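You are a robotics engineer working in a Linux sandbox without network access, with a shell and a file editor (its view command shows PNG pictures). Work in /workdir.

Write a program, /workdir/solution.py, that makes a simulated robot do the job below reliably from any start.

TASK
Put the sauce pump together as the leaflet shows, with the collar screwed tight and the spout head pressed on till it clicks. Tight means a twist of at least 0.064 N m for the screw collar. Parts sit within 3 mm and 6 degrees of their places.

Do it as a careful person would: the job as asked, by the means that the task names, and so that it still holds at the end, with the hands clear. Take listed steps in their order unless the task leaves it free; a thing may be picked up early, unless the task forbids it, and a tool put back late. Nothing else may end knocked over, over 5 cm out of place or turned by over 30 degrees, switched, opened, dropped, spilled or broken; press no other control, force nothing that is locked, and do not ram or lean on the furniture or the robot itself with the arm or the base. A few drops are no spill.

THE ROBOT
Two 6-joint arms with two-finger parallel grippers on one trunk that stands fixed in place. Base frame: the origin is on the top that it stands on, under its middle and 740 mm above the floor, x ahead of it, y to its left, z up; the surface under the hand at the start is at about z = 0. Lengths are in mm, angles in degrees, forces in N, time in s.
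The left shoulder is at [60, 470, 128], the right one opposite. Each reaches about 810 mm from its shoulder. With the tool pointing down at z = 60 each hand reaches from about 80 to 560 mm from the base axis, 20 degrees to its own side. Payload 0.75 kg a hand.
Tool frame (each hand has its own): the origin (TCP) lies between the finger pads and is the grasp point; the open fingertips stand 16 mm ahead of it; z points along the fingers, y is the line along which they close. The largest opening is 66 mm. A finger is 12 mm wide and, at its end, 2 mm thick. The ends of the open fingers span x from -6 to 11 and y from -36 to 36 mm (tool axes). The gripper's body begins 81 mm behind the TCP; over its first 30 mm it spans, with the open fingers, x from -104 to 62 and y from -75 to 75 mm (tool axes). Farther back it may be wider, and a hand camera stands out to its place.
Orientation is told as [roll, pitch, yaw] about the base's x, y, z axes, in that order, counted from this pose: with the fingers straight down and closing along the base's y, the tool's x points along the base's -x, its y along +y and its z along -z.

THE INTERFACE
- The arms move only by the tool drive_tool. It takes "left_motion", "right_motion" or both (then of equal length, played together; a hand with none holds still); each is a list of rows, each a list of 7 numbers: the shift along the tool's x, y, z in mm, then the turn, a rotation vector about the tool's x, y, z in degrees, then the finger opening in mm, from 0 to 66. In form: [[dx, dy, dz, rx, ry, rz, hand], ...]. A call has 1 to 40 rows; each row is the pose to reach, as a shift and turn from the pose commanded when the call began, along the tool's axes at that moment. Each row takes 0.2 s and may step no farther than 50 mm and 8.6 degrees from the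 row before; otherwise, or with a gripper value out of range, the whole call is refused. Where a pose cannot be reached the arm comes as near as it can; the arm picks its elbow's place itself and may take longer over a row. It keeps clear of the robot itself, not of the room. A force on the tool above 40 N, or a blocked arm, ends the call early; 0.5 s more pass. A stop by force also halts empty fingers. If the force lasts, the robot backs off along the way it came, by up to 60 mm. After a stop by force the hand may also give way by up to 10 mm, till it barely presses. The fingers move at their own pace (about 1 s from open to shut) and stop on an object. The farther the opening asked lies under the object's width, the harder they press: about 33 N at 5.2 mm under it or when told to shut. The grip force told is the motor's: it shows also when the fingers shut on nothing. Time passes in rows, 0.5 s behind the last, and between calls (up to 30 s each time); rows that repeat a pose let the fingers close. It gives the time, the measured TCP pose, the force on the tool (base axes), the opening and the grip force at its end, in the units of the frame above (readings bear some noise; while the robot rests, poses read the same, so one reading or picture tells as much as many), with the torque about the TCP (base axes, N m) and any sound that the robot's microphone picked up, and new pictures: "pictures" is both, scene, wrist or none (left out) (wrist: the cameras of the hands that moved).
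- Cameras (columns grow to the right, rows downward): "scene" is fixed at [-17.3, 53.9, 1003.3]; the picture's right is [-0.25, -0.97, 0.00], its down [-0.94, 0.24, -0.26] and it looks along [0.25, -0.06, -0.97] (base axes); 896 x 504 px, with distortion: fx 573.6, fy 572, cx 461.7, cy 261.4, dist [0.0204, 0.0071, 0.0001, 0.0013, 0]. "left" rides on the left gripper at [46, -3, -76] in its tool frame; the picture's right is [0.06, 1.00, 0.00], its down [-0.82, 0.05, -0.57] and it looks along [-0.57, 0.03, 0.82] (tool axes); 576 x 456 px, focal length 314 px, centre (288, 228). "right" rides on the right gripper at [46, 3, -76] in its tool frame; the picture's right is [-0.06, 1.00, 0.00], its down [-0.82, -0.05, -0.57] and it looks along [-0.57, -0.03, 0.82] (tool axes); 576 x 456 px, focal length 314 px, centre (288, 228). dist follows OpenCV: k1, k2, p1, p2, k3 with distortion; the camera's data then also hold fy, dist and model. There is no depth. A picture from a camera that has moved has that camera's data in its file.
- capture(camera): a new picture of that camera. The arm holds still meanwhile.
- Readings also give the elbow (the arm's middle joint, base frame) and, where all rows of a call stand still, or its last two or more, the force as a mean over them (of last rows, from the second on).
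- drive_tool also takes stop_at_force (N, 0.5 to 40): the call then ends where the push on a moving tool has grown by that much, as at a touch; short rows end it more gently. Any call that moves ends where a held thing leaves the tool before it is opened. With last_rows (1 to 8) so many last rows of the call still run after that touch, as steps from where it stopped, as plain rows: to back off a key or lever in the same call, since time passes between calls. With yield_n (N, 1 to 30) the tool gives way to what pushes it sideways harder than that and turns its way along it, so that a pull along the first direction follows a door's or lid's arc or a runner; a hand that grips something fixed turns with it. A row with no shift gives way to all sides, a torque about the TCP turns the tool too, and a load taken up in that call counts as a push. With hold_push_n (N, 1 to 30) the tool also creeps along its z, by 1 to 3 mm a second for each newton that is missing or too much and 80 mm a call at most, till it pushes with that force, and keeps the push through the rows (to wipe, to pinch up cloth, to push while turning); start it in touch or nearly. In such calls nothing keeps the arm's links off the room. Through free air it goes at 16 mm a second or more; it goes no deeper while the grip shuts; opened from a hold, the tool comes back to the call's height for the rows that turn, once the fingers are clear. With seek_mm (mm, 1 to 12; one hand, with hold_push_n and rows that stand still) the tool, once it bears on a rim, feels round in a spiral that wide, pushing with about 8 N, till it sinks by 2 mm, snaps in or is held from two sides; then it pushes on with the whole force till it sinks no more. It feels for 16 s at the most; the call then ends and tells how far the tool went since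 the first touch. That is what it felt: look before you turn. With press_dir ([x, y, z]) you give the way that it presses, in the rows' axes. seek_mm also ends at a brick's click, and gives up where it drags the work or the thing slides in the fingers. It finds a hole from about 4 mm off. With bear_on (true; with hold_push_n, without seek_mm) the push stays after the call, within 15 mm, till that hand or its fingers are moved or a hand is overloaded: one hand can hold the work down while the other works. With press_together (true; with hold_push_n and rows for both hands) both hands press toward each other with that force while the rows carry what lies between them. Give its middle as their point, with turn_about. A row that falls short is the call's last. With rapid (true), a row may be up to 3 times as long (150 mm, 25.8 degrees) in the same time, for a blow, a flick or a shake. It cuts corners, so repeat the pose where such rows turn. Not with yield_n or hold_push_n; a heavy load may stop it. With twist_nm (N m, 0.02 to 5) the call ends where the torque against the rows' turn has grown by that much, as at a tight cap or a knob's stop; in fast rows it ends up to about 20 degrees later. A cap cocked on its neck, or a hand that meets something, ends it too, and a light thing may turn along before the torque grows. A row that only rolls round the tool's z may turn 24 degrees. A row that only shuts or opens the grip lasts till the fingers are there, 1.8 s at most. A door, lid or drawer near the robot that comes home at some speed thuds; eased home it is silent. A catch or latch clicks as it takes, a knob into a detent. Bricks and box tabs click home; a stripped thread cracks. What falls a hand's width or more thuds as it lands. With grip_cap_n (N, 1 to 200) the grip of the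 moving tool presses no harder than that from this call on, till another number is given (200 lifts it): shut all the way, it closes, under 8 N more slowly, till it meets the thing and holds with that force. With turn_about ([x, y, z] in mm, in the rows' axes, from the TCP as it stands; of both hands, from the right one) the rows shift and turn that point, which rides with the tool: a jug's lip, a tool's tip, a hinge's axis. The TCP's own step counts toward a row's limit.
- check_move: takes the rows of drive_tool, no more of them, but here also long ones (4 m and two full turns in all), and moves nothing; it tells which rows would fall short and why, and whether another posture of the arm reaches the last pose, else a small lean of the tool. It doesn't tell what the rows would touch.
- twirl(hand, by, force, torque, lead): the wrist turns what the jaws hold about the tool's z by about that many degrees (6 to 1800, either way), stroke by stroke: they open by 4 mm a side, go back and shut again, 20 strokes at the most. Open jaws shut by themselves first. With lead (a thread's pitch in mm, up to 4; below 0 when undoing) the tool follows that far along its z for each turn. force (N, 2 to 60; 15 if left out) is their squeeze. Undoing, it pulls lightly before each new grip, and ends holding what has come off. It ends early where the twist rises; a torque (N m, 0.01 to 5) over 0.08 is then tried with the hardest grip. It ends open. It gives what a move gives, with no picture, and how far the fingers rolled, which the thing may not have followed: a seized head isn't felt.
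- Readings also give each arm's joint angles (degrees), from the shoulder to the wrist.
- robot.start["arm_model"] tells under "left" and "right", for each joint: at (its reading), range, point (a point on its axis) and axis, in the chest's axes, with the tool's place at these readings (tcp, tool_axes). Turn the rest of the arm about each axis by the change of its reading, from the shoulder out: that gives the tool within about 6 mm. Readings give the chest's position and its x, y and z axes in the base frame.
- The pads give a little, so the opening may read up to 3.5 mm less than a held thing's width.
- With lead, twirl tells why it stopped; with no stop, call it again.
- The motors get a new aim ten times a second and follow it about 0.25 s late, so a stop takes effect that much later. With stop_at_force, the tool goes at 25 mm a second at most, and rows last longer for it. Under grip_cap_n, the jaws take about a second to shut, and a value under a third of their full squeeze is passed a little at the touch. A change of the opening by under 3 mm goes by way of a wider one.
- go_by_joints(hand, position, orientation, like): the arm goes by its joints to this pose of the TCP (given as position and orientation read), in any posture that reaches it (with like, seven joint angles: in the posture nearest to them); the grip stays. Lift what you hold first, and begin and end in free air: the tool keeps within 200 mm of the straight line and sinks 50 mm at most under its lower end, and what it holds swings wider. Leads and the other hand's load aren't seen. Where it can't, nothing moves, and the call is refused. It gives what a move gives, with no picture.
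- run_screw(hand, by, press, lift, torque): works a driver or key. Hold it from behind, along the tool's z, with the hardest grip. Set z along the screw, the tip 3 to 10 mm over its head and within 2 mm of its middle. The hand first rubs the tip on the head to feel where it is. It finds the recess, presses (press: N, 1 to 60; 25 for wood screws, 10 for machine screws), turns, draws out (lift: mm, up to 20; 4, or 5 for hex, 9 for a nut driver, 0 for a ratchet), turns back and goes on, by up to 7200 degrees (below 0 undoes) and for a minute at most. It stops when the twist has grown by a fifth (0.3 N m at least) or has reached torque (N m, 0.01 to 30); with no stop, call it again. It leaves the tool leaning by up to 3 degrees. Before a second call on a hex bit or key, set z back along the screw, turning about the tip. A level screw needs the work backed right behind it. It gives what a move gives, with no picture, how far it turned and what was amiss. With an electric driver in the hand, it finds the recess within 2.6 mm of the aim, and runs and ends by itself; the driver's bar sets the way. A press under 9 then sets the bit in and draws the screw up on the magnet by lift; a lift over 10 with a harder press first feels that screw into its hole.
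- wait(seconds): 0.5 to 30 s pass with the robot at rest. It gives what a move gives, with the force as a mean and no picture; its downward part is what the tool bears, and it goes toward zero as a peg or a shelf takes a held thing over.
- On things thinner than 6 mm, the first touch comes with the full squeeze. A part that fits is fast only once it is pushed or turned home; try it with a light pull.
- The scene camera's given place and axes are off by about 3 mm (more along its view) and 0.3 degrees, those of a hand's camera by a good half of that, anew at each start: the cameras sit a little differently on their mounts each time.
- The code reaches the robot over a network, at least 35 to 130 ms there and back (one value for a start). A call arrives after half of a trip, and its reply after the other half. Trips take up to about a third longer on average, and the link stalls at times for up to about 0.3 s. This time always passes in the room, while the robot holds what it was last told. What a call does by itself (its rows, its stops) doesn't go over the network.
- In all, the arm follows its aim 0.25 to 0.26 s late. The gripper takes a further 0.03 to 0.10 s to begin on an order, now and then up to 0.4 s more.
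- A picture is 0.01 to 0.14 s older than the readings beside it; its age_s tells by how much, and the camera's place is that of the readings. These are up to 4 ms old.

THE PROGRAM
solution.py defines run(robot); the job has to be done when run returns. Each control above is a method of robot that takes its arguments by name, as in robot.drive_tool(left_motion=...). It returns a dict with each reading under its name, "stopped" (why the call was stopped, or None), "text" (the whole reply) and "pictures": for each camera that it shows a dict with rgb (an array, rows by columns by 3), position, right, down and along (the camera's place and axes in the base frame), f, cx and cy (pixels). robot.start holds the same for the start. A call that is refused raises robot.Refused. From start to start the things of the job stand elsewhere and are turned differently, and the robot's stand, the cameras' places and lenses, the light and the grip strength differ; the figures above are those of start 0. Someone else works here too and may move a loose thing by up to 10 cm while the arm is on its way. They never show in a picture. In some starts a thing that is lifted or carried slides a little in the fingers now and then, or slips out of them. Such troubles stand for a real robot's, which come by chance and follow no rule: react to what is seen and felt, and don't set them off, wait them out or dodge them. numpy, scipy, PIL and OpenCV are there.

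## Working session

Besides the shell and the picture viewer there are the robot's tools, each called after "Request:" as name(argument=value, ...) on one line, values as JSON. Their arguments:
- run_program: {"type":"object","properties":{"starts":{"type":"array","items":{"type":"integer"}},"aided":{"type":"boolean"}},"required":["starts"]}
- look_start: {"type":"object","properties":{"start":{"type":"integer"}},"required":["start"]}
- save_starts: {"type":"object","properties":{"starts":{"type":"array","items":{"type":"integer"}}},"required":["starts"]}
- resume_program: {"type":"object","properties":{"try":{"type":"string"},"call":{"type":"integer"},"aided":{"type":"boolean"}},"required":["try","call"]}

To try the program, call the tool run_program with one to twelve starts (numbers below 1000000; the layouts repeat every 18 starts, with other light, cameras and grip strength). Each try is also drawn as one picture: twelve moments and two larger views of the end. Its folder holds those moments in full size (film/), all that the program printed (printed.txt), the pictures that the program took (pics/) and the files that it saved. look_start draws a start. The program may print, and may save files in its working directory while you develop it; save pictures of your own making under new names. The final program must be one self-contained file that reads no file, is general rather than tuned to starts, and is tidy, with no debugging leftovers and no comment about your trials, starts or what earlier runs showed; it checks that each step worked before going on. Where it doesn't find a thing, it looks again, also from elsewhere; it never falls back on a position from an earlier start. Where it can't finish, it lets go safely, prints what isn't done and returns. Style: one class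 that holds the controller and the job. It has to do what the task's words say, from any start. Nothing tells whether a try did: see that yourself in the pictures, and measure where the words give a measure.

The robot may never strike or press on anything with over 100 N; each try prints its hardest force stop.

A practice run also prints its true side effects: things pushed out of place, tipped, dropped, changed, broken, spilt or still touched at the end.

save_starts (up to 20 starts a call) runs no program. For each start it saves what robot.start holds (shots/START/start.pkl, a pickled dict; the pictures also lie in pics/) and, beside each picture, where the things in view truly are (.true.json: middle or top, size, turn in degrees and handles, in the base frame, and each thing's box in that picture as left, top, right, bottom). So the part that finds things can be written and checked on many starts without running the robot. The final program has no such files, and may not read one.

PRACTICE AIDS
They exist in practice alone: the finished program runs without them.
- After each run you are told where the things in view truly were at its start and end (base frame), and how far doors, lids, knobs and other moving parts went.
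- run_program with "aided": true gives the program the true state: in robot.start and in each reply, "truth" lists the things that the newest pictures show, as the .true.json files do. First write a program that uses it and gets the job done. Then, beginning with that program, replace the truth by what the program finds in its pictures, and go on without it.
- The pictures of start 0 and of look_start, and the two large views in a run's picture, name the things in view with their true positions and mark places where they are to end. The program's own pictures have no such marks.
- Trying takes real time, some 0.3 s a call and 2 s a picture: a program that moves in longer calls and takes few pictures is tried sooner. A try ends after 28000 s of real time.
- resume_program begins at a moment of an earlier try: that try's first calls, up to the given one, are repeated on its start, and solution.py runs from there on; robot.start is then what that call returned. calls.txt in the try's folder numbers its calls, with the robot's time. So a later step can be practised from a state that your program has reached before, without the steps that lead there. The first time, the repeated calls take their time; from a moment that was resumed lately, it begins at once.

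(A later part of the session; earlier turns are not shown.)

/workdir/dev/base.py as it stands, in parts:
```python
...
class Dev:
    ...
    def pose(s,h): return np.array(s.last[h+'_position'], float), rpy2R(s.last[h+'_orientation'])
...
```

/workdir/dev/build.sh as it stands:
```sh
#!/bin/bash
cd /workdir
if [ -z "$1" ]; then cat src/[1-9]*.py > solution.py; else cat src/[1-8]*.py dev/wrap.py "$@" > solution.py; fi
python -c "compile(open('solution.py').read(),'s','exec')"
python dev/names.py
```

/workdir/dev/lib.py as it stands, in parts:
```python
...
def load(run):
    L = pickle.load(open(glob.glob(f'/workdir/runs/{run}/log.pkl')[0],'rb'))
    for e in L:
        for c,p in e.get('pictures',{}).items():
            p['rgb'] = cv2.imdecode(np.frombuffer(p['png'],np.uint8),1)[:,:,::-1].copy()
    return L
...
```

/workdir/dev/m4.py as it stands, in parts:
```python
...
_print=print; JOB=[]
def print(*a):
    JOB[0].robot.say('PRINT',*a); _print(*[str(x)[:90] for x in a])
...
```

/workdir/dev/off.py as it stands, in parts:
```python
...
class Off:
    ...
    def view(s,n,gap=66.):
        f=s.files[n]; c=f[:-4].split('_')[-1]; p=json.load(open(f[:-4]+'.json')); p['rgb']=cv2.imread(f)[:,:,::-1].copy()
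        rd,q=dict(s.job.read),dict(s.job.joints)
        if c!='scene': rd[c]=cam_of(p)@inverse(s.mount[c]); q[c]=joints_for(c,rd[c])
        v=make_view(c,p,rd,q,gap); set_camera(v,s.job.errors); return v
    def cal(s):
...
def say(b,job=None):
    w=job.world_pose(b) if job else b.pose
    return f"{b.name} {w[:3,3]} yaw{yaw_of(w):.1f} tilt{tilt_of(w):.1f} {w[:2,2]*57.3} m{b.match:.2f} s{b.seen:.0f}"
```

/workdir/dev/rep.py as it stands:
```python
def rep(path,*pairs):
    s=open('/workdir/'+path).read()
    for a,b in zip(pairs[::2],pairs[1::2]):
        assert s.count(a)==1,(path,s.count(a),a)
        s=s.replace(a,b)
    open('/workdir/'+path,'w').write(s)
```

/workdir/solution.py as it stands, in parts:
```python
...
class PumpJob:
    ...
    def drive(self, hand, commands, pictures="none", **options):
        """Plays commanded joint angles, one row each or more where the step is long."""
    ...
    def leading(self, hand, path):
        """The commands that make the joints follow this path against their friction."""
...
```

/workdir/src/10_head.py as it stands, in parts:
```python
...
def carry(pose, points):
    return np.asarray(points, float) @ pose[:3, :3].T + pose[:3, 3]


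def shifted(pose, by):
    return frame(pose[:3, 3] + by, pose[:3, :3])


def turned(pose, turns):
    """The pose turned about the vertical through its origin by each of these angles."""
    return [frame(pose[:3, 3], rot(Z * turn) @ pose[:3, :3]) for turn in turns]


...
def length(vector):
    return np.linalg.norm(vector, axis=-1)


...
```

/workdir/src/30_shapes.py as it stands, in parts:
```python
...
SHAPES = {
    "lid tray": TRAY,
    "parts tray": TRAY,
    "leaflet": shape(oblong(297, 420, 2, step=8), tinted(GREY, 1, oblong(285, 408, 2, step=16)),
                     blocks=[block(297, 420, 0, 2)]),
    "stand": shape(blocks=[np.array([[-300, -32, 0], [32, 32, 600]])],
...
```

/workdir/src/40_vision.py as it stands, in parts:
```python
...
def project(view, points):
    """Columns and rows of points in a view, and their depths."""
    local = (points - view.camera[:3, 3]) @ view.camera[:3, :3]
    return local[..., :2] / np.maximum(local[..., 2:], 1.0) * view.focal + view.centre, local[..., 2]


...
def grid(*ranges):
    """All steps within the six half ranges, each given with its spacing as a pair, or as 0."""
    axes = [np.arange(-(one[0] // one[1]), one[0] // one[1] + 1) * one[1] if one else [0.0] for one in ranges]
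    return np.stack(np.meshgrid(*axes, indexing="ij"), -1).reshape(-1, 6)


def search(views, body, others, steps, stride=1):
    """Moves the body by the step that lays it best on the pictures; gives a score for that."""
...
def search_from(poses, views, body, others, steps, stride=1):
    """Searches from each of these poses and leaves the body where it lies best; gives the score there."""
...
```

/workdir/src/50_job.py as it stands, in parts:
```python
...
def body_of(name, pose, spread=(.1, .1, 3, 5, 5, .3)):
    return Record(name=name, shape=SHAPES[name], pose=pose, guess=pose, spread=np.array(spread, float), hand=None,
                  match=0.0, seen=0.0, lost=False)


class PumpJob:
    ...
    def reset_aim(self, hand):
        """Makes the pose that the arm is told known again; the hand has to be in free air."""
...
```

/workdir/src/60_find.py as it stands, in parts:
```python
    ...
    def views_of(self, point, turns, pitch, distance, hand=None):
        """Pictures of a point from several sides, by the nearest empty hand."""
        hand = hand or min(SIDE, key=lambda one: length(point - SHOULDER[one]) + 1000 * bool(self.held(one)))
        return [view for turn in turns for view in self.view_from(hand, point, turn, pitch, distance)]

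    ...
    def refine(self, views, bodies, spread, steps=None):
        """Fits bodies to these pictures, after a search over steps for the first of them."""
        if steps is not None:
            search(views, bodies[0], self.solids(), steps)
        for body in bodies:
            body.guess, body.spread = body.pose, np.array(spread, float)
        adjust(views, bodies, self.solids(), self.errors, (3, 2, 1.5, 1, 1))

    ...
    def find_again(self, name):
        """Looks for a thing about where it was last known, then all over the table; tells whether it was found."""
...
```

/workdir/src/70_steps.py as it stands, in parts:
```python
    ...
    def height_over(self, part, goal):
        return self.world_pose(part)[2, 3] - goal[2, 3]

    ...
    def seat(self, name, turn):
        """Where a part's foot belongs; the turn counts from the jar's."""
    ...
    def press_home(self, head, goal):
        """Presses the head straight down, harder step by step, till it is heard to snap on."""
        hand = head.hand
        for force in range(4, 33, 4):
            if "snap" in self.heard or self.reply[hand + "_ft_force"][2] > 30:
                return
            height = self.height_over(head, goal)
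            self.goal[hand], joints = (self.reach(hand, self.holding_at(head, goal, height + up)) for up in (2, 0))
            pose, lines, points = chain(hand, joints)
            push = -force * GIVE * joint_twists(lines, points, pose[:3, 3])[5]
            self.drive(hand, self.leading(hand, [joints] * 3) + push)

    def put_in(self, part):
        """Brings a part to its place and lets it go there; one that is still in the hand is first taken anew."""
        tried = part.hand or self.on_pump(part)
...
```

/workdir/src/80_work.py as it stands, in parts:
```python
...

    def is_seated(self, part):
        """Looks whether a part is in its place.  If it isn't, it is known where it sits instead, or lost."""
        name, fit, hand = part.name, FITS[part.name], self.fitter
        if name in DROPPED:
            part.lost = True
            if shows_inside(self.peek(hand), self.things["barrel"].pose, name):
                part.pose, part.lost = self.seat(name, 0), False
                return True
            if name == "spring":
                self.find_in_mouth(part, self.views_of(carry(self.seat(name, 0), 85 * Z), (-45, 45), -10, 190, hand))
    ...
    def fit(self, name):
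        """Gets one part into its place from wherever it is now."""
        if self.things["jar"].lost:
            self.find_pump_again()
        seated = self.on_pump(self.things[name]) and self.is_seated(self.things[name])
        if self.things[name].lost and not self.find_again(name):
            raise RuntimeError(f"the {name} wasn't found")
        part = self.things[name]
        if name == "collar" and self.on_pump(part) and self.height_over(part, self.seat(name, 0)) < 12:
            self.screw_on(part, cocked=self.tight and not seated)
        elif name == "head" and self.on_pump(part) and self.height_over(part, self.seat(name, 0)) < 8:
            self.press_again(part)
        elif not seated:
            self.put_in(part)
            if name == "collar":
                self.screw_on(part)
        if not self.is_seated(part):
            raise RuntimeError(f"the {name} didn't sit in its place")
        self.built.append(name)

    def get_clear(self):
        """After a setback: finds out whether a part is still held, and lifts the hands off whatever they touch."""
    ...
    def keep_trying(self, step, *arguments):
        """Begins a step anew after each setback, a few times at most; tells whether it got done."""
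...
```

View /workdir/view/a.png

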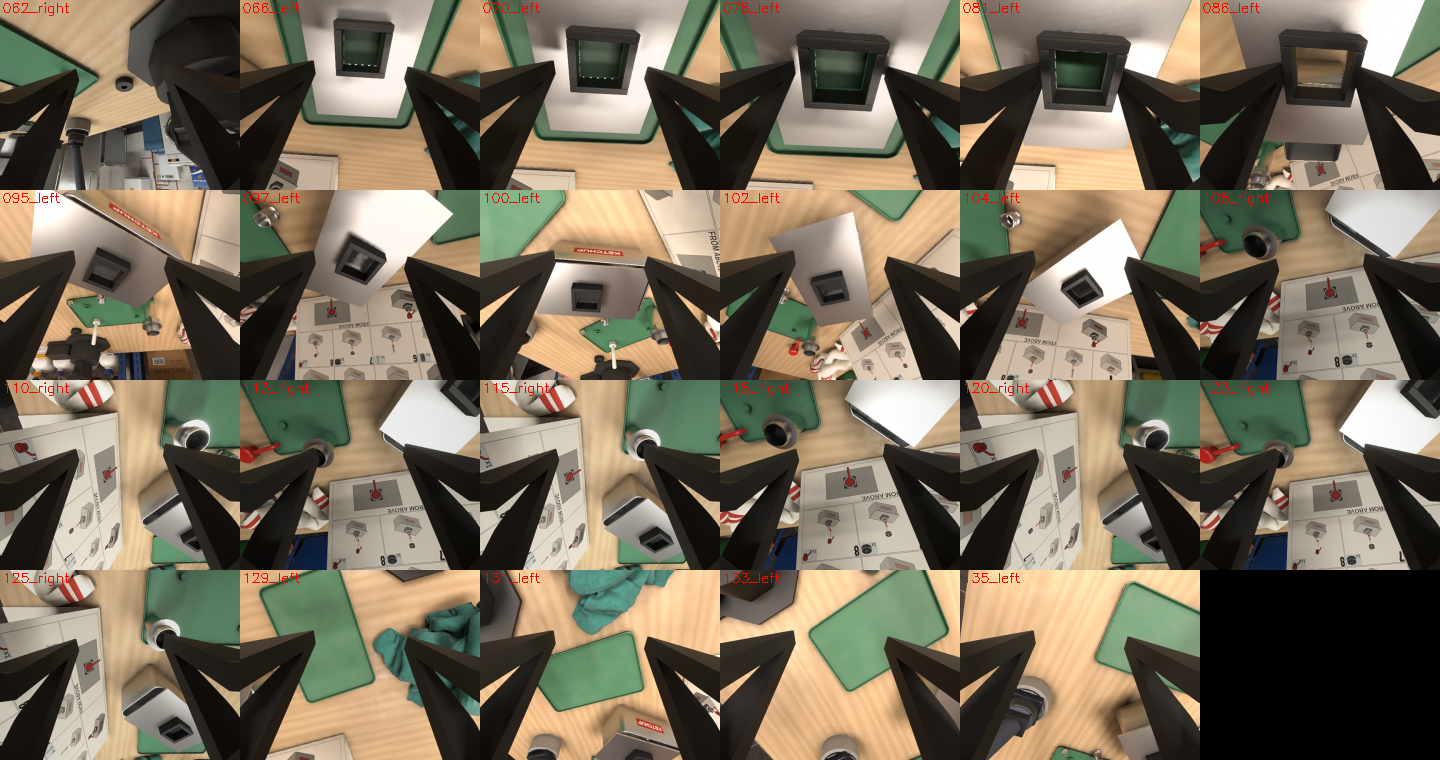

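```bash
cd /workdir; export OMP_NUM_THREADS=1; cp -r src old/src_j; cat > /tmp/e4.py <<'E'
exec(open('/workdir/dev/rep.py').read())
rep('src/80_work.py','''    def is_seated(self, part):
''','''    def find_on_jar(self, lid):
        """Looks for the lid lying anyhow on the jar's rim."""
        rim = shifted(self.seat("lid", 0), 7 * Z)
        views = self.views_of(rim[:3, 3], (-70, 0, 70), 5, 260)
        probe, poses = body_of("lid", rim), turned(rim, range(0, 180, 3))
        search_from(poses, views, probe, (), grid(0, 0, 0, (90, 3), (90, 3), 0), 2)
        search(views, probe, (), grid((6, 2), (6, 2), (2, 2), (4, 2), (4, 2), (6, 2)))
        for _ in range(2):
            self.refine(views, [probe], (5, 5, 5, 5, 5, 5))
        if probe.match > .5:
            lid.pose, lid.lost = probe.pose, False

    def is_seated(self, part):
''','''        if self.things[name].lost and not self.find_again(name):
''','''        if self.things[name].lost and name == "lid":
            self.find_on_jar(self.things[name])
        if self.things[name].lost and not self.find_again(name):
''')
E
python /tmp/e4.py; bash dev/build.sh; cat > /tmp/t6.py <<'E'
import sys
exec(open('/workdir/dev/off.py').read())
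def test(o,job,ns):
    V=[o.view(n) for n in ns]; job.views_of=lambda *a,**k: V; lid=job.things['lid']; lid.lost=True
    rf=job.refine; last=[]
    job.refine=lambda v,b,*a: (rf(v,b,*a),last.append(b[0])); t=time.time(); job.find_on_jar(lid); del job.refine
    print(o.D[-3:],ns,'lost',lid.lost,say(last[-1]),'jar',job.things['jar'].pose[:2,3],'t%.1f'%(time.time()-t),flush=True)
def near(o,job,last):
    c=carry(job.things['jar'].pose,85*Z); out=[]
    for n,f in o.files.items():
        if n<last and 'scene' not in f:
            v=o.view(n); p,d=project(v,c); 
            if d>0: out.append((length(p-[288,170])+.3*d,n))
    return [n for _,n in sorted(out)[:3]]
if sys.argv[1]=='a':
    o=Off('036_start135'); job=o.cal(); test(o,job,(100,102,104)); test(o,job,(95,97)); test(o,job,near(o,job,54))
else:
    for r in ('034_start112','034_start119','034_start120','032_start104','032_start110','032_start103'):
        o=Off(r); job=o.cal(); test(o,job,near(o,job,54))
        if r=='034_start119': test(o,job,(103,106))
        if r=='032_start104': test(o,job,(104,106))
E
python /tmp/t6.py a > /tmp/a.txt 2>&1 & python /tmp/t6.py b; wait; cat /tmp/a.txt
```

```text
112 [14, 23, 17] lost True lid [388.7 168.6  76. ] yaw-179.2 tilt2.0 [-1.7 -0.9] m0.24 s393 jar [321.5 162.4] t3.3
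119 [18, 15, 23] lost True lid [190.1  16.1  76.2] yaw-87.3 tilt2.2 [ 1.8 -1.3] m0.22 s378 jar [192.8  66.3] t3.1
119 (103, 106) lost False lid [192.7  67.   77.3] yaw-87.3 tilt0.3 [ 0.3 -0. ] m0.71 s464 jar [192.8  66.3] t2.1
120 [18, 23, 15] lost True lid [115.5 172.1  81.2] yaw-51.7 tilt1.2 [0.6 1.1] m0.17 s134 jar [203.9  96. ] t2.7
104 [23, 15, 20] lost True lid [262.8 172.2  80.4] yaw83.2 tilt16.1 [  8.3 -13.6] m0.24 s377 jar [262.4  99.1] t3.0
104 (104, 106) lost False lid [262.2 103.3  81.1] yaw84.9 tilt2.4 [-0.1 -2.4] m0.72 s454 jar [262.4  99.1] t2.0
110 [20, 23, 15] lost True lid [386.   56.6  69.4] yaw0.9 tilt9.4 [-9.1 -2.5] m0.22 s235 jar [296.2  61.1] t2.8
103 [23, 18, 15] lost True lid [253.4 164.4  77.3] yaw-96.2 tilt7.3 [ 7.1 -1.3] m0.26 s536 jar [238.1  98.2] t3.8
135 (100, 102, 104) lost False lid [299.9  20.   84.7] yaw138.5 tilt0.2 [0.2 0.2] m0.67 s680 jar [315.2  14.9] t3.1
135 (95, 97) lost False lid [299.5  20.1  84.7] yaw138.5 tilt0.2 [0.2 0.1] m0.65 s448 jar [315.2  14.9] t2.0
135 [20, 23, 18] lost True lid [247.6 -11.5  81.1] yaw-130.3 tilt10.0 [-9.4  3.2] m0.27 s389 jar [315.2  14.9] t2.7
```

```bash
cd /workdir; export OMP_NUM_THREADS=1; cat > /tmp/e5.py <<'E'
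exec(open('/workdir/dev/rep.py').read())
rep('src/80_work.py','''            raise RuntimeError(f"the {name} didn't sit in its place")
''','''            raise RuntimeError(f"the {name} didn't sit in its place")
        if name == "head" and "snap" not in self.heard:
            raise RuntimeError("the head didn't click")
''')
E
python /tmp/e5.py; cat > dev/r135.py <<'E'
@safe
def run(job):
    robot=job.robot
    if robot.start['time_s']>1000:
        _print('heard:',robot.start.get('heard'),'| force',robot.start['left_ft_force'],'z',robot.start['left_position'][2])
        for k in range(2):
            r=robot.drive_tool(left_motion=[[0,0,2.5,0,0,0,0]]*3,pictures='none'); _print('more:',r.get('heard'),r['left_ft_force'],r['left_position'][2])
        robot.drive_tool(left_motion=[[0,0,-8,0,0,0,0]]*3+[[0,0,-8,0,0,0,50]]*5+[[0,0,-z,0,0,0,50] for z in (20,35,50)],pictures='both')
        return
    job.errors,job.things,job.fixtures=pickle.load(open('/workdir/runs/036_start135/off.pkl','rb'))
    for b in (*job.things.values(),*job.fixtures.values()): b.shape=SHAPES[b.name]
    lid=job.things['lid']; lid.pose=shifted(job.seat('lid',0),22*Z); lid.lost=True; job.reset_aim('left'); job.reset_aim('right')
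    _print(job.keep_trying(job.fit,'lid'))
E
bash dev/build.sh dev/m4.py dev/r135.py
```

```text
(no output)
```

Request:
resume_program(try="036_start135", call=71)

```text
start 135: the program ran to its end; ended at 323 s after 57 calls; force stops 0; side effects: none; picture: runs/038_start135/film.png
truly, at the start (base frame, mm): sauce jar middle [317.0, 17.0, 43.0], turned 138.0 degrees; pump lid middle [227.0, 232.0, 19.0], turned 3.0 degrees; pump barrel middle [361.0, -181.0, 55.0], turned -131.0 degrees; valve ball middle [144.0, -137.0, 18.0], turned 37.0 degrees; pump spring middle [242.0, -121.0, 18.0], turned -119.0 degrees; plunger middle [178.0, -261.0, 47.0], turned -144.0 degrees; screw collar middle [69.0, -328.0, 9.0], turned 146.0 degrees; spout head middle [359.0, -327.0, 17.0], turned -174.0 degrees; teal t-shirt middle [332.0, 483.0, 44.0], its own corners (two of the hem, then the upper outer ends) [[238.0, 475.0, 3.0], [342.0, 501.0, 2.0], [251.0, 354.0, 12.0], [263.0, 542.0, 1.0]], the middle of its top edge [442.0, 451.0, 5.0], 12% lying open; glass cloth middle [528.0, -356.0, 27.0], its own corners [[490.0, -400.0, 1.0], [498.0, -485.0, 6.0], [562.0, -385.0, 1.0], [472.0, -240.0, 11.0]], 17% lying open; green parts tray middle [250.0, -220.0, 8.0], turned -90.0 degrees; green lid tray middle [227.0, 232.0, 5.0], turned -87.0 degrees
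truly, at the end (base frame, mm): sauce jar middle [317.0, 17.0, 43.0], turned 138.0 degrees; pump lid middle [318.0, 17.0, 92.0], turned -42.0 degrees; pump barrel middle [361.0, -181.0, 55.0], turned -131.0 degrees; valve ball middle [144.0, -137.0, 18.0], turned 37.0 degrees; pump spring middle [242.0, -121.0, 18.0], turned -119.0 degrees; plunger middle [178.0, -261.0, 47.0], turned -144.0 degrees; screw collar middle [69.0, -328.0, 9.0], turned 146.0 degrees; spout head middle [359.0, -327.0, 17.0], turned -174.0 degrees; green lid tray middle [227.0, 232.0, 5.0], turned -87.0 degrees; green parts tray middle [250.0, -220.0, 8.0], turned -90.0 degrees; sauce pump leaflet middle [560.0, 3.0, 133.0], turned -89.0 degrees; glass cloth middle [528.0, -356.0, 27.0], its own corners [[490.0, -400.0, 1.0], [498.0, -485.0, 6.0], [562.0, -385.0, 1.0], [472.0, -240.0, 11.0]], 17% lying open
True
```

```bash
cd /workdir; export OMP_NUM_THREADS=1; cat > /tmp/e6.py <<'E'
exec(open('/workdir/dev/rep.py').read())
rep('src/70_steps.py','''        """Presses the head straight down, harder step by step, till it is heard to snap on."""
        hand = head.hand
        for force in range(4, 33, 4):
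            if "snap" in self.heard or self.reply[hand + "_ft_force"][2] > 30:
                return
            height = self.height_over(head, goal)
''','''        """Presses the head straight down, harder step by step, till one step after it is heard to snap on."""
        hand = head.hand
        for force in range(4, 33, 4):
            height, snapped = self.height_over(head, goal), "snap" in self.heard
''','''            self.drive(hand, self.leading(hand, [joints] * 3) + push)
''','''            self.drive(hand, self.leading(hand, [joints] * 3) + push)
            if snapped or self.reply[hand + "_ft_force"][2] > 30:
                return
''')
E
python /tmp/e6.py; bash dev/build.sh; awk 'length>120' solution.py; cp solution.py old/solution_039.py; diff old/solution_035.py solution.py; grep -n "pickle\|open(\|truth\|DEV" solution.py; grep -h "heard\|snap" runs/031_start0/dev.txt | head -5
```

```text
1702c1702
<         """Presses the head straight down, harder step by step, till it is heard to snap on."""
---
>         """Presses the head straight down, harder step by step, till one step after it is heard to snap on."""
1705,1707c1705
<             if "snap" in self.heard or self.reply[hand + "_ft_force"][2] > 30:
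<                 return
<             height = self.height_over(head, goal)
---
>             height, snapped = self.height_over(head, goal), "snap" in self.heard
1711a1710,1711
>             if snapped or self.reply[hand + "_ft_force"][2] > 30:
>                 return
1800a1801,1812
>     def find_on_jar(self, lid):
>         """Looks for the lid lying anyhow on the jar's rim."""
>         rim = shifted(self.seat("lid", 0), 7 * Z)
>         views = self.views_of(rim[:3, 3], (-70, 0, 70), 5, 260)
>         probe, poses = body_of("lid", rim), turned(rim, range(0, 180, 3))
>         search_from(poses, views, probe, (), grid(0, 0, 0, (90, 3), (90, 3), 0), 2)
>         search(views, probe, (), grid((6, 2), (6, 2), (2, 2), (4, 2), (4, 2), (6, 2)))
>         for _ in range(2):
>             self.refine(views, [probe], (5, 5, 5, 5, 5, 5))
>         if probe.match > .5:
>             lid.pose, lid.lost = probe.pose, False
> 
1842a1855,1856
>         if self.things[name].lost and name == "lid":
>             self.find_on_jar(self.things[name])
1855a1870,1871
>         if name == "head" and "snap" not in self.heard:
>             raise RuntimeError("the head didn't click")
252   >> drive_tool heard: thud
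361   >> drive_tool heard: thud
670   >> drive_tool heard: snap
670 press_home snap [-1.1  1.   0.9] F[ 1.2 -1.7  9.4] gap32.2
677 DONE head:[370.0, 124.0, 176.0] z[159.0, 193.0] yaw130.0 tilt1 snap
```

Request:
run_program(starts=[136,137,138,139,140,141,142,143,144,145,146,147])

```text
start 136: the program ran to its end; ended at 1197 s after 673 calls; force stops 0; side effects: none; picture: runs/039_start136/film.png
truly, at the start (base frame, mm): sauce jar middle [245.0, 110.0, 43.0], turned 97.0 degrees; pump lid middle [313.0, 327.0, 19.0], turned -6.0 degrees; pump barrel middle [447.0, 52.0, 51.0], turned 102.0 degrees; valve ball middle [391.0, 6.0, 8.0], turned -111.0 degrees; pump spring middle [451.0, -252.0, 18.0], turned -158.0 degrees; plunger middle [407.0, -101.0, 47.0], turned -77.0 degrees; screw collar middle [331.0, -88.0, 13.0], turned -27.0 degrees; spout head middle [135.0, -136.0, 17.0], turned 143.0 degrees; green parts tray middle [306.0, -124.0, 8.0], turned -89.0 degrees; green lid tray middle [313.0, 327.0, 5.0], turned -96.0 degrees; sauce pump leaflet middle [609.0, 102.0, 133.0], turned -89.0 degrees; glass cloth middle [577.0, -257.0, 27.0], its own corners [[539.0, -300.0, 1.0], [548.0, -386.0, 6.0], [612.0, -285.0, 1.0], [522.0, -140.0, 11.0]], 17% lying open
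truly, at the end (base frame, mm): sauce jar middle [249.0, 104.0, 43.0], turned 95.0 degrees; pump lid middle [249.0, 104.0, 92.0], turned -86.0 degrees; pump barrel middle [248.0, 104.0, 75.0], turned 91.0 degrees; plunger middle [249.0, 104.0, 131.0], turned -105.0 degrees; screw collar middle [248.0, 104.0, 122.0], turned -117.0 degrees; spout head middle [276.0, 106.0, 176.0], turned 93.0 degrees; teal t-shirt middle [382.0, 583.0, 44.0], its own corners (two of the hem, then the upper outer ends) [[288.0, 575.0, 3.0], [392.0, 601.0, 2.0], [301.0, 454.0, 12.0], [313.0, 642.0, 1.0]], the middle of its top edge [492.0, 551.0, 5.0], 12% lying open; green lid tray middle [313.0, 327.0, 5.0], turned -96.0 degrees; glass cloth middle [577.0, -257.0, 27.0], its own corners [[539.0, -300.0, 1.0], [548.0, -386.0, 6.0], [612.0, -285.0, 1.0], [522.0, -140.0, 11.0]], 17% lying open; green parts tray middle [306.0, -124.0, 8.0], turned -89.0 degrees
Setback: stopped in row 6 (left hand): the held thing left the tool; the commanded pose is now the measured one.
Setback: stopped in row 6 (left hand): the held thing left the tool; the commanded pose is now the measured one.
Setback: the spring slid in the fingers.
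Setback: the spring slid in the fingers.
The pump is put together.

start 137: the program ran to its end; ended at 1002 s after 558 calls; force stops 0; side effects: none; picture: runs/039_start137/film.png
truly, at the start (base frame, mm): sauce jar middle [191.0, 65.0, 43.0], turned -87.0 degrees; pump lid middle [220.0, 286.0, 19.0], turned 4.0 degrees; pump barrel middle [347.0, -239.0, 51.0], turned -32.0 degrees; valve ball middle [263.0, -146.0, 12.0], turned -179.0 degrees; pump spring middle [75.0, -284.0, 18.0], turned 3.0 degrees; plunger middle [196.0, -71.0, 43.0], turned 178.0 degrees; screw collar middle [166.0, -180.0, 13.0], turned 74.0 degrees; spout head middle [279.0, -339.0, 17.0], turned 28.0 degrees; teal t-shirt middle [282.0, 533.0, 44.0], its own corners (two of the hem, then the upper outer ends) [[188.0, 525.0, 3.0], [292.0, 551.0, 2.0], [201.0, 404.0, 12.0], [213.0, 592.0, 1.0]], the middle of its top edge [392.0, 501.0, 5.0], 12% lying open; glass cloth middle [477.0, -307.0, 27.0], its own corners [[439.0, -350.0, 1.0], [448.0, -436.0, 6.0], [512.0, -335.0, 1.0], [422.0, -190.0, 11.0]], 17% lying open; green lid tray middle [220.0, 286.0, 5.0], turned -86.0 degrees; green parts tray middle [200.0, -170.0, 8.0], turned -90.0 degrees
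truly, at the end (base frame, mm): sauce jar middle [191.0, 66.0, 43.0], turned -88.0 degrees; pump lid middle [191.0, 66.0, 92.0], turned -88.0 degrees; pump barrel middle [191.0, 66.0, 75.0], turned -2.0 degrees; plunger middle [191.0, 67.0, 131.0], turned -154.0 degrees; screw collar middle [191.0, 66.0, 122.0], turned -17.0 degrees; spout head middle [164.0, 67.0, 176.0], turned -89.0 degrees; teal t-shirt middle [282.0, 533.0, 44.0], its own corners (two of the hem, then the upper outer ends) [[188.0, 525.0, 3.0], [292.0, 551.0, 2.0], [201.0, 404.0, 12.0], [213.0, 592.0, 1.0]], the middle of its top edge [392.0, 501.0, 5.0], 12% lying open; green lid tray middle [220.0, 286.0, 5.0], turned -86.0 degrees; glass cloth middle [477.0, -307.0, 27.0], its own corners [[439.0, -350.0, 1.0], [448.0, -436.0, 6.0], [512.0, -335.0, 1.0], [422.0, -190.0, 11.0]], 17% lying open; green parts tray middle [200.0, -170.0, 8.0], turned -90.0 degrees; box of nitrile gloves middle [380.0, -850.0, 241.0], turned 90.0 degrees; detergent capsule middle [21.0, -772.0, 296.0], turned 180.0 degrees
The pump is put together.

start 138: the program ran to its end; ended at 981 s after 548 calls; force stops 0; side effects: none; picture: runs/039_start138/film.png
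truly, at the start (base frame, mm): sauce jar middle [202.0, 99.0, 43.0], turned -52.0 degrees; pump lid middle [175.0, 315.0, 19.0], turned 3.0 degrees; pump barrel middle [54.0, -248.0, 51.0], turned 98.0 degrees; valve ball middle [345.0, 163.0, 8.0], turned 112.0 degrees; pump spring middle [366.0, -95.0, 18.0], turned -166.0 degrees; plunger middle [345.0, -43.0, 43.0], turned 169.0 degrees; screw collar middle [229.0, -250.0, 9.0], turned -54.0 degrees; spout head middle [186.0, -84.0, 21.0], turned -120.0 degrees; glass cloth middle [477.0, -257.0, 27.0], its own corners [[439.0, -300.0, 1.0], [448.0, -386.0, 6.0], [512.0, -285.0, 1.0], [422.0, -140.0, 11.0]], 17% lying open; sauce pump leaflet middle [509.0, 134.0, 133.0], turned -92.0 degrees; green parts tray middle [200.0, -120.0, 8.0], turned -90.0 degrees; green lid tray middle [175.0, 315.0, 5.0], turned -87.0 degrees
truly, at the end (base frame, mm): sauce jar middle [203.0, 99.0, 43.0], turned -52.0 degrees; pump lid middle [203.0, 98.0, 92.0], turned -53.0 degrees; pump barrel middle [203.0, 98.0, 75.0], turned 34.0 degrees; plunger middle [203.0, 99.0, 131.0], turned 141.0 degrees; screw collar middle [203.0, 98.0, 122.0], turned 10.0 degrees; spout head middle [181.0, 82.0, 176.0], turned -53.0 degrees; teal t-shirt middle [282.0, 583.0, 44.0], its own corners (two of the hem, then the upper outer ends) [[188.0, 575.0, 3.0], [292.0, 601.0, 2.0], [201.0, 454.0, 12.0], [213.0, 642.0, 1.0]], the middle of its top edge [392.0, 551.0, 5.0], 12% lying open; green lid tray middle [175.0, 315.0, 5.0], turned -87.0 degrees; glass cloth middle [477.0, -257.0, 27.0], its own corners [[439.0, -300.0, 1.0], [448.0, -386.0, 6.0], [512.0, -285.0, 1.0], [422.0, -140.0, 11.0]], 17% lying open; box of nitrile gloves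 middle [380.0, -800.0, 241.0], turned 90.0 degrees; detergent capsule middle [21.0, -722.0, 296.0], turned 180.0 degrees; sauce pump leaflet middle [509.0, 134.0, 133.0], turned -92.0 degrees; green parts tray middle [200.0, -120.0, 8.0], turned -90.0 degrees; box of nitrile gloves middle [520.0, -800.0, 241.0], turned 90.0 degrees
The pump is put together.

start 139: the program ran to its end; ended at 1418 s after 804 calls; force stops 0; side effects: none; picture: runs/039_start139/film.png
truly, at the start (base frame, mm): sauce jar middle [237.0, 98.0, 43.0], turned -96.0 degrees; pump lid middle [246.0, 338.0, 19.0], turned 0.0 degrees; pump barrel middle [374.0, 28.0, 51.0], turned -120.0 degrees; valve ball middle [87.0, -164.0, 8.0], turned 30.0 degrees; pump spring middle [310.0, -52.0, 22.0], turned 176.0 degrees; plunger middle [385.0, 192.0, 43.0], turned 80.0 degrees; screw collar middle [230.0, -313.0, 9.0], turned -161.0 degrees; spout head middle [224.0, -275.0, 17.0], turned 80.0 degrees; sauce pump leaflet middle [549.0, 119.0, 133.0], turned -89.0 degrees; green parts tray middle [250.0, -120.0, 8.0], turned -90.0 degrees; glass cloth middle [527.0, -257.0, 27.0], its own corners [[489.0, -300.0, 1.0], [498.0, -386.0, 6.0], [562.0, -285.0, 1.0], [472.0, -140.0, 11.0]], 17% lying open; green lid tray middle [246.0, 338.0, 5.0], turned -90.0 degrees
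truly, at the end (base frame, mm): sauce jar middle [237.0, 97.0, 43.0], turned -96.0 degrees; pump lid middle [237.0, 96.0, 92.0], turned -97.0 degrees; pump barrel middle [237.0, 96.0, 75.0], turned 170.0 degrees; plunger middle [237.0, 96.0, 131.0], turned 38.0 degrees; screw collar middle [237.0, 96.0, 122.0], turned 68.0 degrees; spout head middle [209.0, 99.0, 176.0], turned -97.0 degrees; teal t-shirt middle [332.0, 583.0, 44.0], its own corners (two of the hem, then the upper outer ends) [[238.0, 575.0, 3.0], [342.0, 601.0, 2.0], [251.0, 454.0, 12.0], [263.0, 642.0, 1.0]], the middle of its top edge [442.0, 551.0, 5.0], 12% lying open; green lid tray middle [246.0, 338.0, 5.0], turned -90.0 degrees; glass cloth middle [527.0, -257.0, 27.0], its own corners [[489.0, -300.0, 1.0], [498.0, -386.0, 6.0], [562.0, -285.0, 1.0], [472.0, -140.0, 11.0]], 17% lying open; green parts tray middle [250.0, -120.0, 8.0], turned -90.0 degrees; sauce pump leaflet middle [549.0, 119.0, 133.0], turned -89.0 degrees
Setback: the spring didn't go into its place.
Setback: the spring wasn't where it had been.
The pump is put together.

start 140: the program ran to its end; ended at 1094 s after 599 calls; force stops 0; side effects: none; picture: runs/039_start140/film.png
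truly, at the start (base frame, mm): sauce jar middle [259.0, 101.0, 43.0], turned 85.0 degrees; pump lid middle [268.0, 337.0, 19.0], turned -3.0 degrees; pump barrel middle [440.0, 40.0, 51.0], turned 27.0 degrees; valve ball middle [349.0, -144.0, 12.0], turned -173.0 degrees; pump spring middle [409.0, -59.0, 22.0], turned 32.0 degrees; plunger middle [222.0, -169.0, 47.0], turned -79.0 degrees; screw collar middle [258.0, -232.0, 9.0], turned 95.0 degrees; spout head middle [437.0, -167.0, 21.0], turned 67.0 degrees; green parts tray middle [300.0, -120.0, 8.0], turned -90.0 degrees; green lid tray middle [268.0, 337.0, 5.0], turned -93.0 degrees; sauce pump leaflet middle [600.0, 100.0, 133.0], turned -90.0 degrees; glass cloth middle [577.0, -257.0, 27.0], its own corners [[539.0, -300.0, 1.0], [548.0, -386.0, 6.0], [612.0, -285.0, 1.0], [522.0, -140.0, 11.0]], 17% lying open
truly, at the end (base frame, mm): sauce jar middle [263.0, 98.0, 43.0], turned 82.0 degrees; pump lid middle [263.0, 98.0, 92.0], turned -98.0 degrees; pump barrel middle [263.0, 98.0, 75.0], turned -11.0 degrees; plunger middle [263.0, 97.0, 131.0], turned -151.0 degrees; screw collar middle [263.0, 98.0, 122.0], turned 115.0 degrees; spout head middle [290.0, 93.0, 176.0], turned 82.0 degrees; teal t-shirt middle [382.0, 583.0, 44.0], its own corners (two of the hem, then the upper outer ends) [[288.0, 575.0, 3.0], [392.0, 601.0, 2.0], [301.0, 454.0, 12.0], [313.0, 642.0, 1.0]], the middle of its top edge [492.0, 551.0, 5.0], 12% lying open; green lid tray middle [268.0, 337.0, 5.0], turned -93.0 degrees; glass cloth middle [577.0, -257.0, 27.0], its own corners [[539.0, -300.0, 1.0], [548.0, -386.0, 6.0], [612.0, -285.0, 1.0], [522.0, -140.0, 11.0]], 17% lying open; green parts tray middle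 [300.0, -118.0, 8.0], turned -91.0 degrees
The pump is put together.

start 141: the program ran to its end; ended at 1110 s after 599 calls; force stops 0; side effects: none; picture: runs/039_start141/film.png
truly, at the start (base frame, mm): sauce jar middle [182.0, 89.0, 43.0], turned -86.0 degrees; pump lid middle [166.0, 296.0, 19.0], turned -3.0 degrees; pump barrel middle [100.0, -274.0, 51.0], turned -62.0 degrees; valve ball middle [372.0, -178.0, 8.0], turned 85.0 degrees; pump spring middle [303.0, -82.0, 22.0], turned -151.0 degrees; plunger middle [185.0, -266.0, 43.0], turned 164.0 degrees; screw collar middle [288.0, 101.0, 9.0], turned 18.0 degrees; spout head middle [269.0, -272.0, 17.0], turned -27.0 degrees; sauce pump leaflet middle [507.0, 114.0, 133.0], turned -89.0 degrees; green parts tray middle [200.0, -120.0, 8.0], turned -90.0 degrees; glass cloth middle [477.0, -257.0, 27.0], its own corners [[439.0, -300.0, 1.0], [448.0, -386.0, 6.0], [512.0, -285.0, 1.0], [422.0, -140.0, 11.0]], 17% lying open; green lid tray middle [200.0, 320.0, 5.0], turned -90.0 degrees
truly, at the end (base frame, mm): sauce jar middle [182.0, 89.0, 43.0], turned -86.0 degrees; pump lid middle [182.0, 89.0, 92.0], turned -87.0 degrees; pump barrel middle [182.0, 89.0, 75.0], turned 90.0 degrees; plunger middle [182.0, 88.0, 131.0], turned 103.0 degrees; screw collar middle [182.0, 89.0, 122.0], turned 39.0 degrees; spout head middle [154.0, 87.0, 176.0], turned -87.0 degrees; teal t-shirt middle [282.0, 583.0, 44.0], its own corners (two of the hem, then the upper outer ends) [[188.0, 575.0, 3.0], [292.0, 601.0, 2.0], [201.0, 454.0, 12.0], [213.0, 642.0, 1.0]], the middle of its top edge [392.0, 551.0, 5.0], 12% lying open; green lid tray middle [200.0, 320.0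, 5.0], turned -90.0 degrees; glass cloth middle [477.0, -257.0, 27.0], its own corners [[439.0, -300.0, 1.0], [448.0, -386.0, 6.0], [512.0, -285.0, 1.0], [422.0, -140.0, 11.0]], 17% lying open; green parts tray middle [201.0, -120.0, 8.0], turned -90.0 degrees; sauce pump leaflet middle [507.0, 114.0, 133.0], turned -89.0 degrees
The pump is put together.

start 142: the program ran to its end; ended at 1052 s after 582 calls; force stops 0; side effects: none; picture: runs/039_start142/film.png
truly, at the start (base frame, mm): sauce jar middle [281.0, 119.0, 43.0], turned -91.0 degrees; pump lid middle [290.0, 325.0, 19.0], turned -4.0 degrees; pump barrel middle [465.0, -226.0, 51.0], turned 3.0 degrees; valve ball middle [201.0, -104.0, 12.0], turned 99.0 degrees; pump spring middle [387.0, 178.0, 18.0], turned -79.0 degrees; plunger middle [449.0, -31.0, 43.0], turned 68.0 degrees; screw collar middle [104.0, -146.0, 9.0], turned 16.0 degrees; spout head middle [408.0, 49.0, 17.0], turned -60.0 degrees; green parts tray middle [300.0, -120.0, 8.0], turned -90.0 degrees; green lid tray middle [290.0, 325.0, 5.0], turned -94.0 degrees; sauce pump leaflet middle [600.0, 100.0, 133.0], turned -90.0 degrees; glass cloth middle [578.0, -256.0, 27.0], its own corners [[540.0, -300.0, 1.0], [548.0, -385.0, 6.0], [612.0, -285.0, 1.0], [522.0, -140.0, 11.0]], 17% lying open
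truly, at the end (base frame, mm): sauce jar middle [283.0, 117.0, 43.0], turned -92.0 degrees; pump lid middle [283.0, 118.0, 92.0], turned -92.0 degrees; pump barrel middle [283.0, 118.0, 75.0], turned -5.0 degrees; plunger middle [283.0, 117.0, 131.0], turned 122.0 degrees; screw collar middle [283.0, 118.0, 122.0], turned 0.0 degrees; spout head middle [256.0, 119.0, 176.0], turned -92.0 degrees; teal t-shirt middle [382.0, 583.0, 44.0], its own corners (two of the hem, then the upper outer ends) [[288.0, 575.0, 3.0], [392.0, 601.0, 2.0], [301.0, 454.0, 12.0], [313.0, 642.0, 1.0]], the middle of its top edge [492.0, 551.0, 5.0], 12% lying open; green lid tray middle [290.0, 325.0, 5.0], turned -94.0 degrees; detergent capsule middle [121.0, -722.0, 296.0], turned 180.0 degrees; glass cloth middle [578.0, -256.0, 27.0], its own corners [[540.0, -300.0, 1.0], [548.0, -385.0, 6.0], [612.0, -285.0, 1.0], [522.0, -140.0, 11.0]], 17% lying open; box of nitrile gloves middle [480.0, -800.0, 241.0], turned 90.0 degrees; green parts tray middle [300.0, -120.0, 8.0], turned -90.0 degrees; detergent capsule middle [-33.0, -722.0, 296.0], turned -179.0 degrees
The pump is put together.

start 143: the program ran to its end; ended at 1097 s after 590 calls; force stops 0; side effects: none; picture: runs/039_start143/film.png
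truly, at the start (base frame, mm): sauce jar middle [186.0, 112.0, 43.0], turned -16.0 degrees; pump lid middle [237.0, 337.0, 19.0], turned 1.0 degrees; pump barrel middle [48.0, -253.0, 51.0], turned 49.0 degrees; valve ball middle [50.0, 80.0, 8.0], turned 156.0 degrees; pump spring middle [208.0, -104.0, 22.0], turned 8.0 degrees; plunger middle [182.0, -62.0, 47.0], turned -92.0 degrees; screw collar middle [204.0, -270.0, 9.0], turned 141.0 degrees; spout head middle [335.0, -199.0, 21.0], turned 66.0 degrees; green parts tray middle [200.0, -120.0, 8.0], turned -90.0 degrees; sauce pump leaflet middle [503.0, 111.0, 133.0], turned -88.0 degrees; glass cloth middle [477.0, -257.0, 27.0], its own corners [[439.0, -300.0, 1.0], [448.0, -386.0, 6.0], [512.0, -285.0, 1.0], [422.0, -140.0, 11.0]], 17% lying open; box of nitrile gloves middle [380.0, -800.0, 241.0], turned 90.0 degrees; box of nitrile gloves middle [520.0, -800.0, 241.0], turned 90.0 degrees; green lid tray middle [237.0, 337.0, 5.0], turned -89.0 degrees; sealed bin liner carton middle [400.0, -810.0, 24.0], turned -179.0 degrees
truly, at the end (base frame, mm): sauce jar middle [187.0, 109.0, 43.0], turned -18.0 degrees; pump lid middle [187.0, 109.0, 92.0], turned -18.0 degrees; pump barrel middle [187.0, 109.0, 75.0], turned -111.0 degrees; plunger middle [188.0, 109.0, 131.0], turned -111.0 degrees; screw collar middle [187.0, 109.0, 122.0], turned -100.0 degrees; spout head middle [179.0, 83.0, 176.0], turned -20.0 degrees; teal t-shirt middle [282.0, 583.0, 44.0], its own corners (two of the hem, then the upper outer ends) [[188.0, 575.0, 3.0], [292.0, 601.0, 2.0], [201.0, 454.0, 12.0], [213.0, 642.0, 1.0]], the middle of its top edge [392.0, 551.0, 5.0], 12% lying open; green lid tray middle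 [237.0, 337.0, 5.0], turned -89.0 degrees; glass cloth middle [477.0, -257.0, 27.0], its own corners [[439.0, -300.0, 1.0], [448.0, -386.0, 6.0], [512.0, -285.0, 1.0], [422.0, -140.0, 11.0]], 17% lying open; box of nitrile gloves middle [380.0, -800.0, 241.0], turned 90.0 degrees; detergent capsule middle [21.0, -722.0, 296.0], turned 180.0 degrees; green parts tray middle [200.0, -121.0, 8.0], turned -90.0 degrees; sauce pump leaflet middle [503.0, 111.0, 133.0], turned -88.0 degrees; box of nitrile gloves middle [520.0, -800.0, 241.0], turned 90.0 degrees
Setback: the head wasn't where it had been.
The pump is put together.

start 144: the program ran to its end; ended at 1047 s after 590 calls; force stops 0; side effects: none; picture: runs/039_start144/film.png
truly, at the start (base frame, mm): sauce jar middle [347.0, 107.0, 43.0], turned 130.0 degrees; pump lid middle [322.0, 347.0, 19.0], turned -1.0 degrees; pump barrel middle [316.0, -279.0, 51.0], turned 141.0 degrees; valve ball middle [177.0, -252.0, 8.0], turned -19.0 degrees; pump spring middle [249.0, -113.0, 22.0], turned 57.0 degrees; plunger middle [128.0, -187.0, 43.0], turned 37.0 degrees; screw collar middle [197.0, 155.0, 9.0], turned -71.0 degrees; spout head middle [431.0, -167.0, 17.0], turned -70.0 degrees; green parts tray middle [300.0, -120.0, 8.0], turned -90.0 degrees; green lid tray middle [336.0, 340.0, 5.0], turned -91.0 degrees; sauce pump leaflet middle [600.0, 100.0, 133.0], turned -90.0 degrees; glass cloth middle [578.0, -256.0, 27.0], its own corners [[540.0, -300.0, 1.0], [548.0, -385.0, 6.0], [612.0, -285.0, 1.0], [522.0, -140.0, 11.0]], 17% lying open
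truly, at the end (base frame, mm): sauce jar middle [348.0, 107.0, 43.0], turned 130.0 degrees; pump lid middle [348.0, 107.0, 92.0], turned -50.0 degrees; pump barrel middle [348.0, 107.0, 75.0], turned -144.0 degrees; plunger middle [349.0, 107.0, 131.0], turned -16.0 degrees; screw collar middle [348.0, 107.0, 122.0], turned -125.0 degrees; spout head middle [370.0, 125.0, 176.0], turned 130.0 degrees; teal t-shirt middle [382.0, 583.0, 44.0], its own corners (two of the hem, then the upper outer ends) [[288.0, 575.0, 3.0], [392.0, 601.0, 2.0], [301.0, 454.0, 12.0], [313.0, 642.0, 1.0]], the middle of its top edge [492.0, 551.0, 5.0], 12% lying open; green lid tray middle [336.0, 340.0, 5.0], turned -91.0 degrees; glass cloth middle [578.0, -256.0, 27.0], its own corners [[540.0, -300.0, 1.0], [548.0, -385.0, 6.0], [612.0, -285.0, 1.0], [522.0, -140.0, 11.0]], 17% lying open; green parts tray middle [300.0, -120.0, 8.0], turned -90.0 degrees
The pump is put together.

start 145: the program ran to its end; ended at 723 s after 328 calls; force stops 0; side effects: none; picture: runs/039_start145/film.png
truly, at the start (base frame, mm): sauce jar middle [185.0, 103.0, 43.0], turned -94.0 degrees; pump lid middle [226.0, 318.0, 19.0], turned -21.0 degrees; pump barrel middle [74.0, -273.0, 51.0], turned -108.0 degrees; valve ball middle [135.0, -38.0, 18.0], turned -109.0 degrees; pump spring middle [170.0, -252.0, 18.0], turned -98.0 degrees; plunger middle [304.0, 103.0, 43.0], turned 149.0 degrees; screw collar middle [232.0, -160.0, 13.0], turned 75.0 degrees; spout head middle [319.0, -173.0, 17.0], turned -63.0 degrees; teal t-shirt middle [282.0, 583.0, 44.0], its own corners (two of the hem, then the upper outer ends) [[188.0, 575.0, 3.0], [292.0, 601.0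, 2.0], [201.0, 454.0, 12.0], [213.0, 642.0, 1.0]], the middle of its top edge [392.0, 551.0, 5.0], 12% lying open; box of nitrile gloves middle [380.0, -800.0, 241.0], turned 90.0 degrees; glass cloth middle [477.0, -257.0, 27.0], its own corners [[439.0, -300.0, 1.0], [448.0, -386.0, 6.0], [512.0, -285.0, 1.0], [422.0, -140.0, 11.0]], 17% lying open; green lid tray middle [200.0, 320.0, 5.0], turned -90.0 degrees; sauce pump leaflet middle [505.0, 121.0, 133.0], turned -90.0 degrees; box of nitrile gloves middle [520.0, -800.0, 241.0], turned 90.0 degrees
truly, at the end (base frame, mm): sauce jar middle [185.0, 103.0, 43.0], turned -94.0 degrees; pump lid middle [185.0, 103.0, 92.0], turned -94.0 degrees; pump barrel middle [185.0, 104.0, 75.0], turned 86.0 degrees; valve ball middle [185.0, 104.0, 36.0], turned -81.0 degrees; pump spring middle [94.0, -286.0, 12.0], turned -79.0 degrees; plunger middle [304.0, 103.0, 43.0], turned 149.0 degrees; screw collar middle [148.0, -194.0, 13.0], turned 42.0 degrees; spout head middle [314.0, -165.0, 18.0], turned -79.0 degrees; teal t-shirt middle [282.0, 583.0, 44.0], its own corners (two of the hem, then the upper outer ends) [[188.0, 575.0, 3.0], [292.0, 601.0, 2.0], [201.0, 454.0, 12.0], [213.0, 642.0, 1.0]], the middle of its top edge [392.0, 551.0, 5.0], 12% lying open; green lid tray middle [200.0, 320.0, 5.0], turned -90.0 degrees; glass cloth middle [477.0, -257.0, 27.0], its own corners [[439.0, -300.0, 1.0], [448.0, -386.0, 6.0], [512.0, -285.0, 1.0], [422.0, -140.0, 11.0]], 17% lying open; box of nitrile gloves middle [380.0, -800.0, 241.0], turned 90.0 degrees; sauce pump leaflet middle [505.0, 121.0, 133.0], turned -90.0 degrees; green parts tray middle [147.0, -139.0, 8.0], turned -121.0 degrees; sealed bin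 liner carton middle [400.0, -810.0, 24.0], turned -179.0 degrees
Setback: the spring wasn't where it had been.
Setback: the hand didn't get to its pose.
Setback: the hand didn't get to its pose.
Setback: the hand didn't get to its pose.
Setback: the hand didn't get to its pose.
Setback: the hand didn't get to its pose.
Setback: the hand didn't get to its pose.
Setback: the hand didn't get to its pose.
Setback: the hand didn't get to its pose.
Not fitted: spring, plunger, collar, head

start 146: the program ran to its end; ended at 1155 s after 643 calls; force stops 0; side effects: none; picture: runs/039_start146/film.png
truly, at the start (base frame, mm): sauce jar middle [298.0, 61.0, 43.0], turned 0.0 degrees; pump lid middle [273.0, 268.0, 19.0], turned 6.0 degrees; pump barrel middle [225.0, -194.0, 55.0], turned -130.0 degrees; valve ball middle [379.0, -315.0, 8.0], turned 74.0 degrees; pump spring middle [431.0, -242.0, 18.0], turned -178.0 degrees; plunger middle [-33.0, -139.0, 43.0], turned 51.0 degrees; screw collar middle [234.0, -318.0, 9.0], turned -28.0 degrees; spout head middle [393.0, -98.0, 17.0], turned 15.0 degrees; green parts tray middle [250.0, -170.0, 8.0], turned -90.0 degrees; sauce pump leaflet middle [560.0, 64.0, 133.0], turned -90.0 degrees; green lid tray middle [271.0, 285.0, 5.0], turned -94.0 degrees; glass cloth middle [527.0, -307.0, 27.0], its own corners [[489.0, -350.0, 1.0], [498.0, -436.0, 6.0], [562.0, -335.0, 1.0], [472.0, -190.0, 11.0]], 17% lying open
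truly, at the end (base frame, mm): sauce jar middle [299.0, 58.0, 43.0], turned -2.0 degrees; pump lid middle [300.0, 58.0, 92.0], turned -3.0 degrees; pump barrel middle [300.0, 58.0, 75.0], turned 174.0 degrees; plunger middle [300.0, 58.0, 131.0], turned -75.0 degrees; screw collar middle [300.0, 58.0, 122.0], turned 26.0 degrees; spout head middle [298.0, 31.0, 176.0], turned -3.0 degrees; teal t-shirt middle [332.0, 533.0, 44.0], its own corners (two of the hem, then the upper outer ends) [[238.0, 525.0, 3.0], [342.0, 551.0, 2.0], [251.0, 404.0, 12.0], [263.0, 592.0, 1.0]], the middle of its top edge [442.0, 501.0, 5.0], 12% lying open; green lid tray middle [271.0, 285.0, 5.0], turned -94.0 degrees; glass cloth middle [527.0, -307.0, 27.0], its own corners [[489.0, -350.0, 1.0], [498.0, -436.0, 6.0], [562.0, -335.0, 1.0], [472.0, -190.0, 11.0]], 17% lying open; green parts tray middle [250.0, -170.0, 8.0], turned -90.0 degrees; detergent capsule middle [71.0, -772.0, 296.0], turned 180.0 degrees; box of nitrile gloves middle [430.0, -850.0, 241.0], turned 90.0 degrees
The pump is put together.

start 147: the program ran to its end; ended at 1068 s after 583 calls; force stops 0; side effects: none; picture: runs/039_start147/film.png
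truly, at the start (base frame, mm): sauce jar middle [182.0, 89.0, 43.0], turned -102.0 degrees; pump lid middle [192.0, 311.0, 19.0], turned 3.0 degrees; pump barrel middle [340.0, 164.0, 51.0], turned -132.0 degrees; valve ball middle [123.0, -110.0, 12.0], turned 91.0 degrees; pump spring middle [280.0, -61.0, 22.0], turned 167.0 degrees; plunger middle [342.0, -211.0, 43.0], turned 116.0 degrees; screw collar middle [205.0, -243.0, 9.0], turned -140.0 degrees; spout head middle [317.0, 44.0, 17.0], turned -130.0 degrees; green parts tray middle [200.0, -120.0, 8.0], turned -90.0 degrees; sauce pump leaflet middle [502.0, 119.0, 133.0], turned -87.0 degrees; glass cloth middle [478.0, -256.0, 27.0], its own corners [[440.0, -300.0, 1.0], [448.0, -386.0, 6.0], [512.0, -285.0, 1.0], [422.0, -140.0, 11.0]], 17% lying open; green lid tray middle [192.0, 311.0, 5.0], turned -87.0 degrees
truly, at the end (base frame, mm): sauce jar middle [183.0, 87.0, 43.0], turned -103.0 degrees; pump lid middle [183.0, 86.0, 92.0], turned -103.0 degrees; pump barrel middle [183.0, 86.0, 75.0], turned 164.0 degrees; plunger middle [183.0, 87.0, 131.0], turned 11.0 degrees; screw collar middle [183.0, 86.0, 122.0], turned 46.0 degrees; spout head middle [156.0, 93.0, 176.0], turned -103.0 degrees; teal t-shirt middle [282.0, 583.0, 44.0], its own corners (two of the hem, then the upper outer ends) [[188.0, 575.0, 3.0], [292.0, 601.0, 2.0], [201.0, 454.0, 12.0], [213.0, 642.0, 1.0]], the middle of its top edge [392.0, 551.0, 5.0], 12% lying open; green lid tray middle [192.0, 311.0, 5.0], turned -87.0 degrees; glass cloth middle [478.0, -256.0, 27.0], its own corners [[440.0, -300.0, 1.0], [448.0, -386.0, 6.0], [512.0, -285.0, 1.0], [422.0, -140.0, 11.0]], 17% lying open; detergent capsule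 middle [21.0, -722.0, 296.0], turned 180.0 degrees; sauce pump leaflet middle [502.0, 119.0, 133.0], turned -87.0 degrees; green parts tray middle [200.0, -120.0, 8.0], turned -90.0 degrees
The pump is put together.
```

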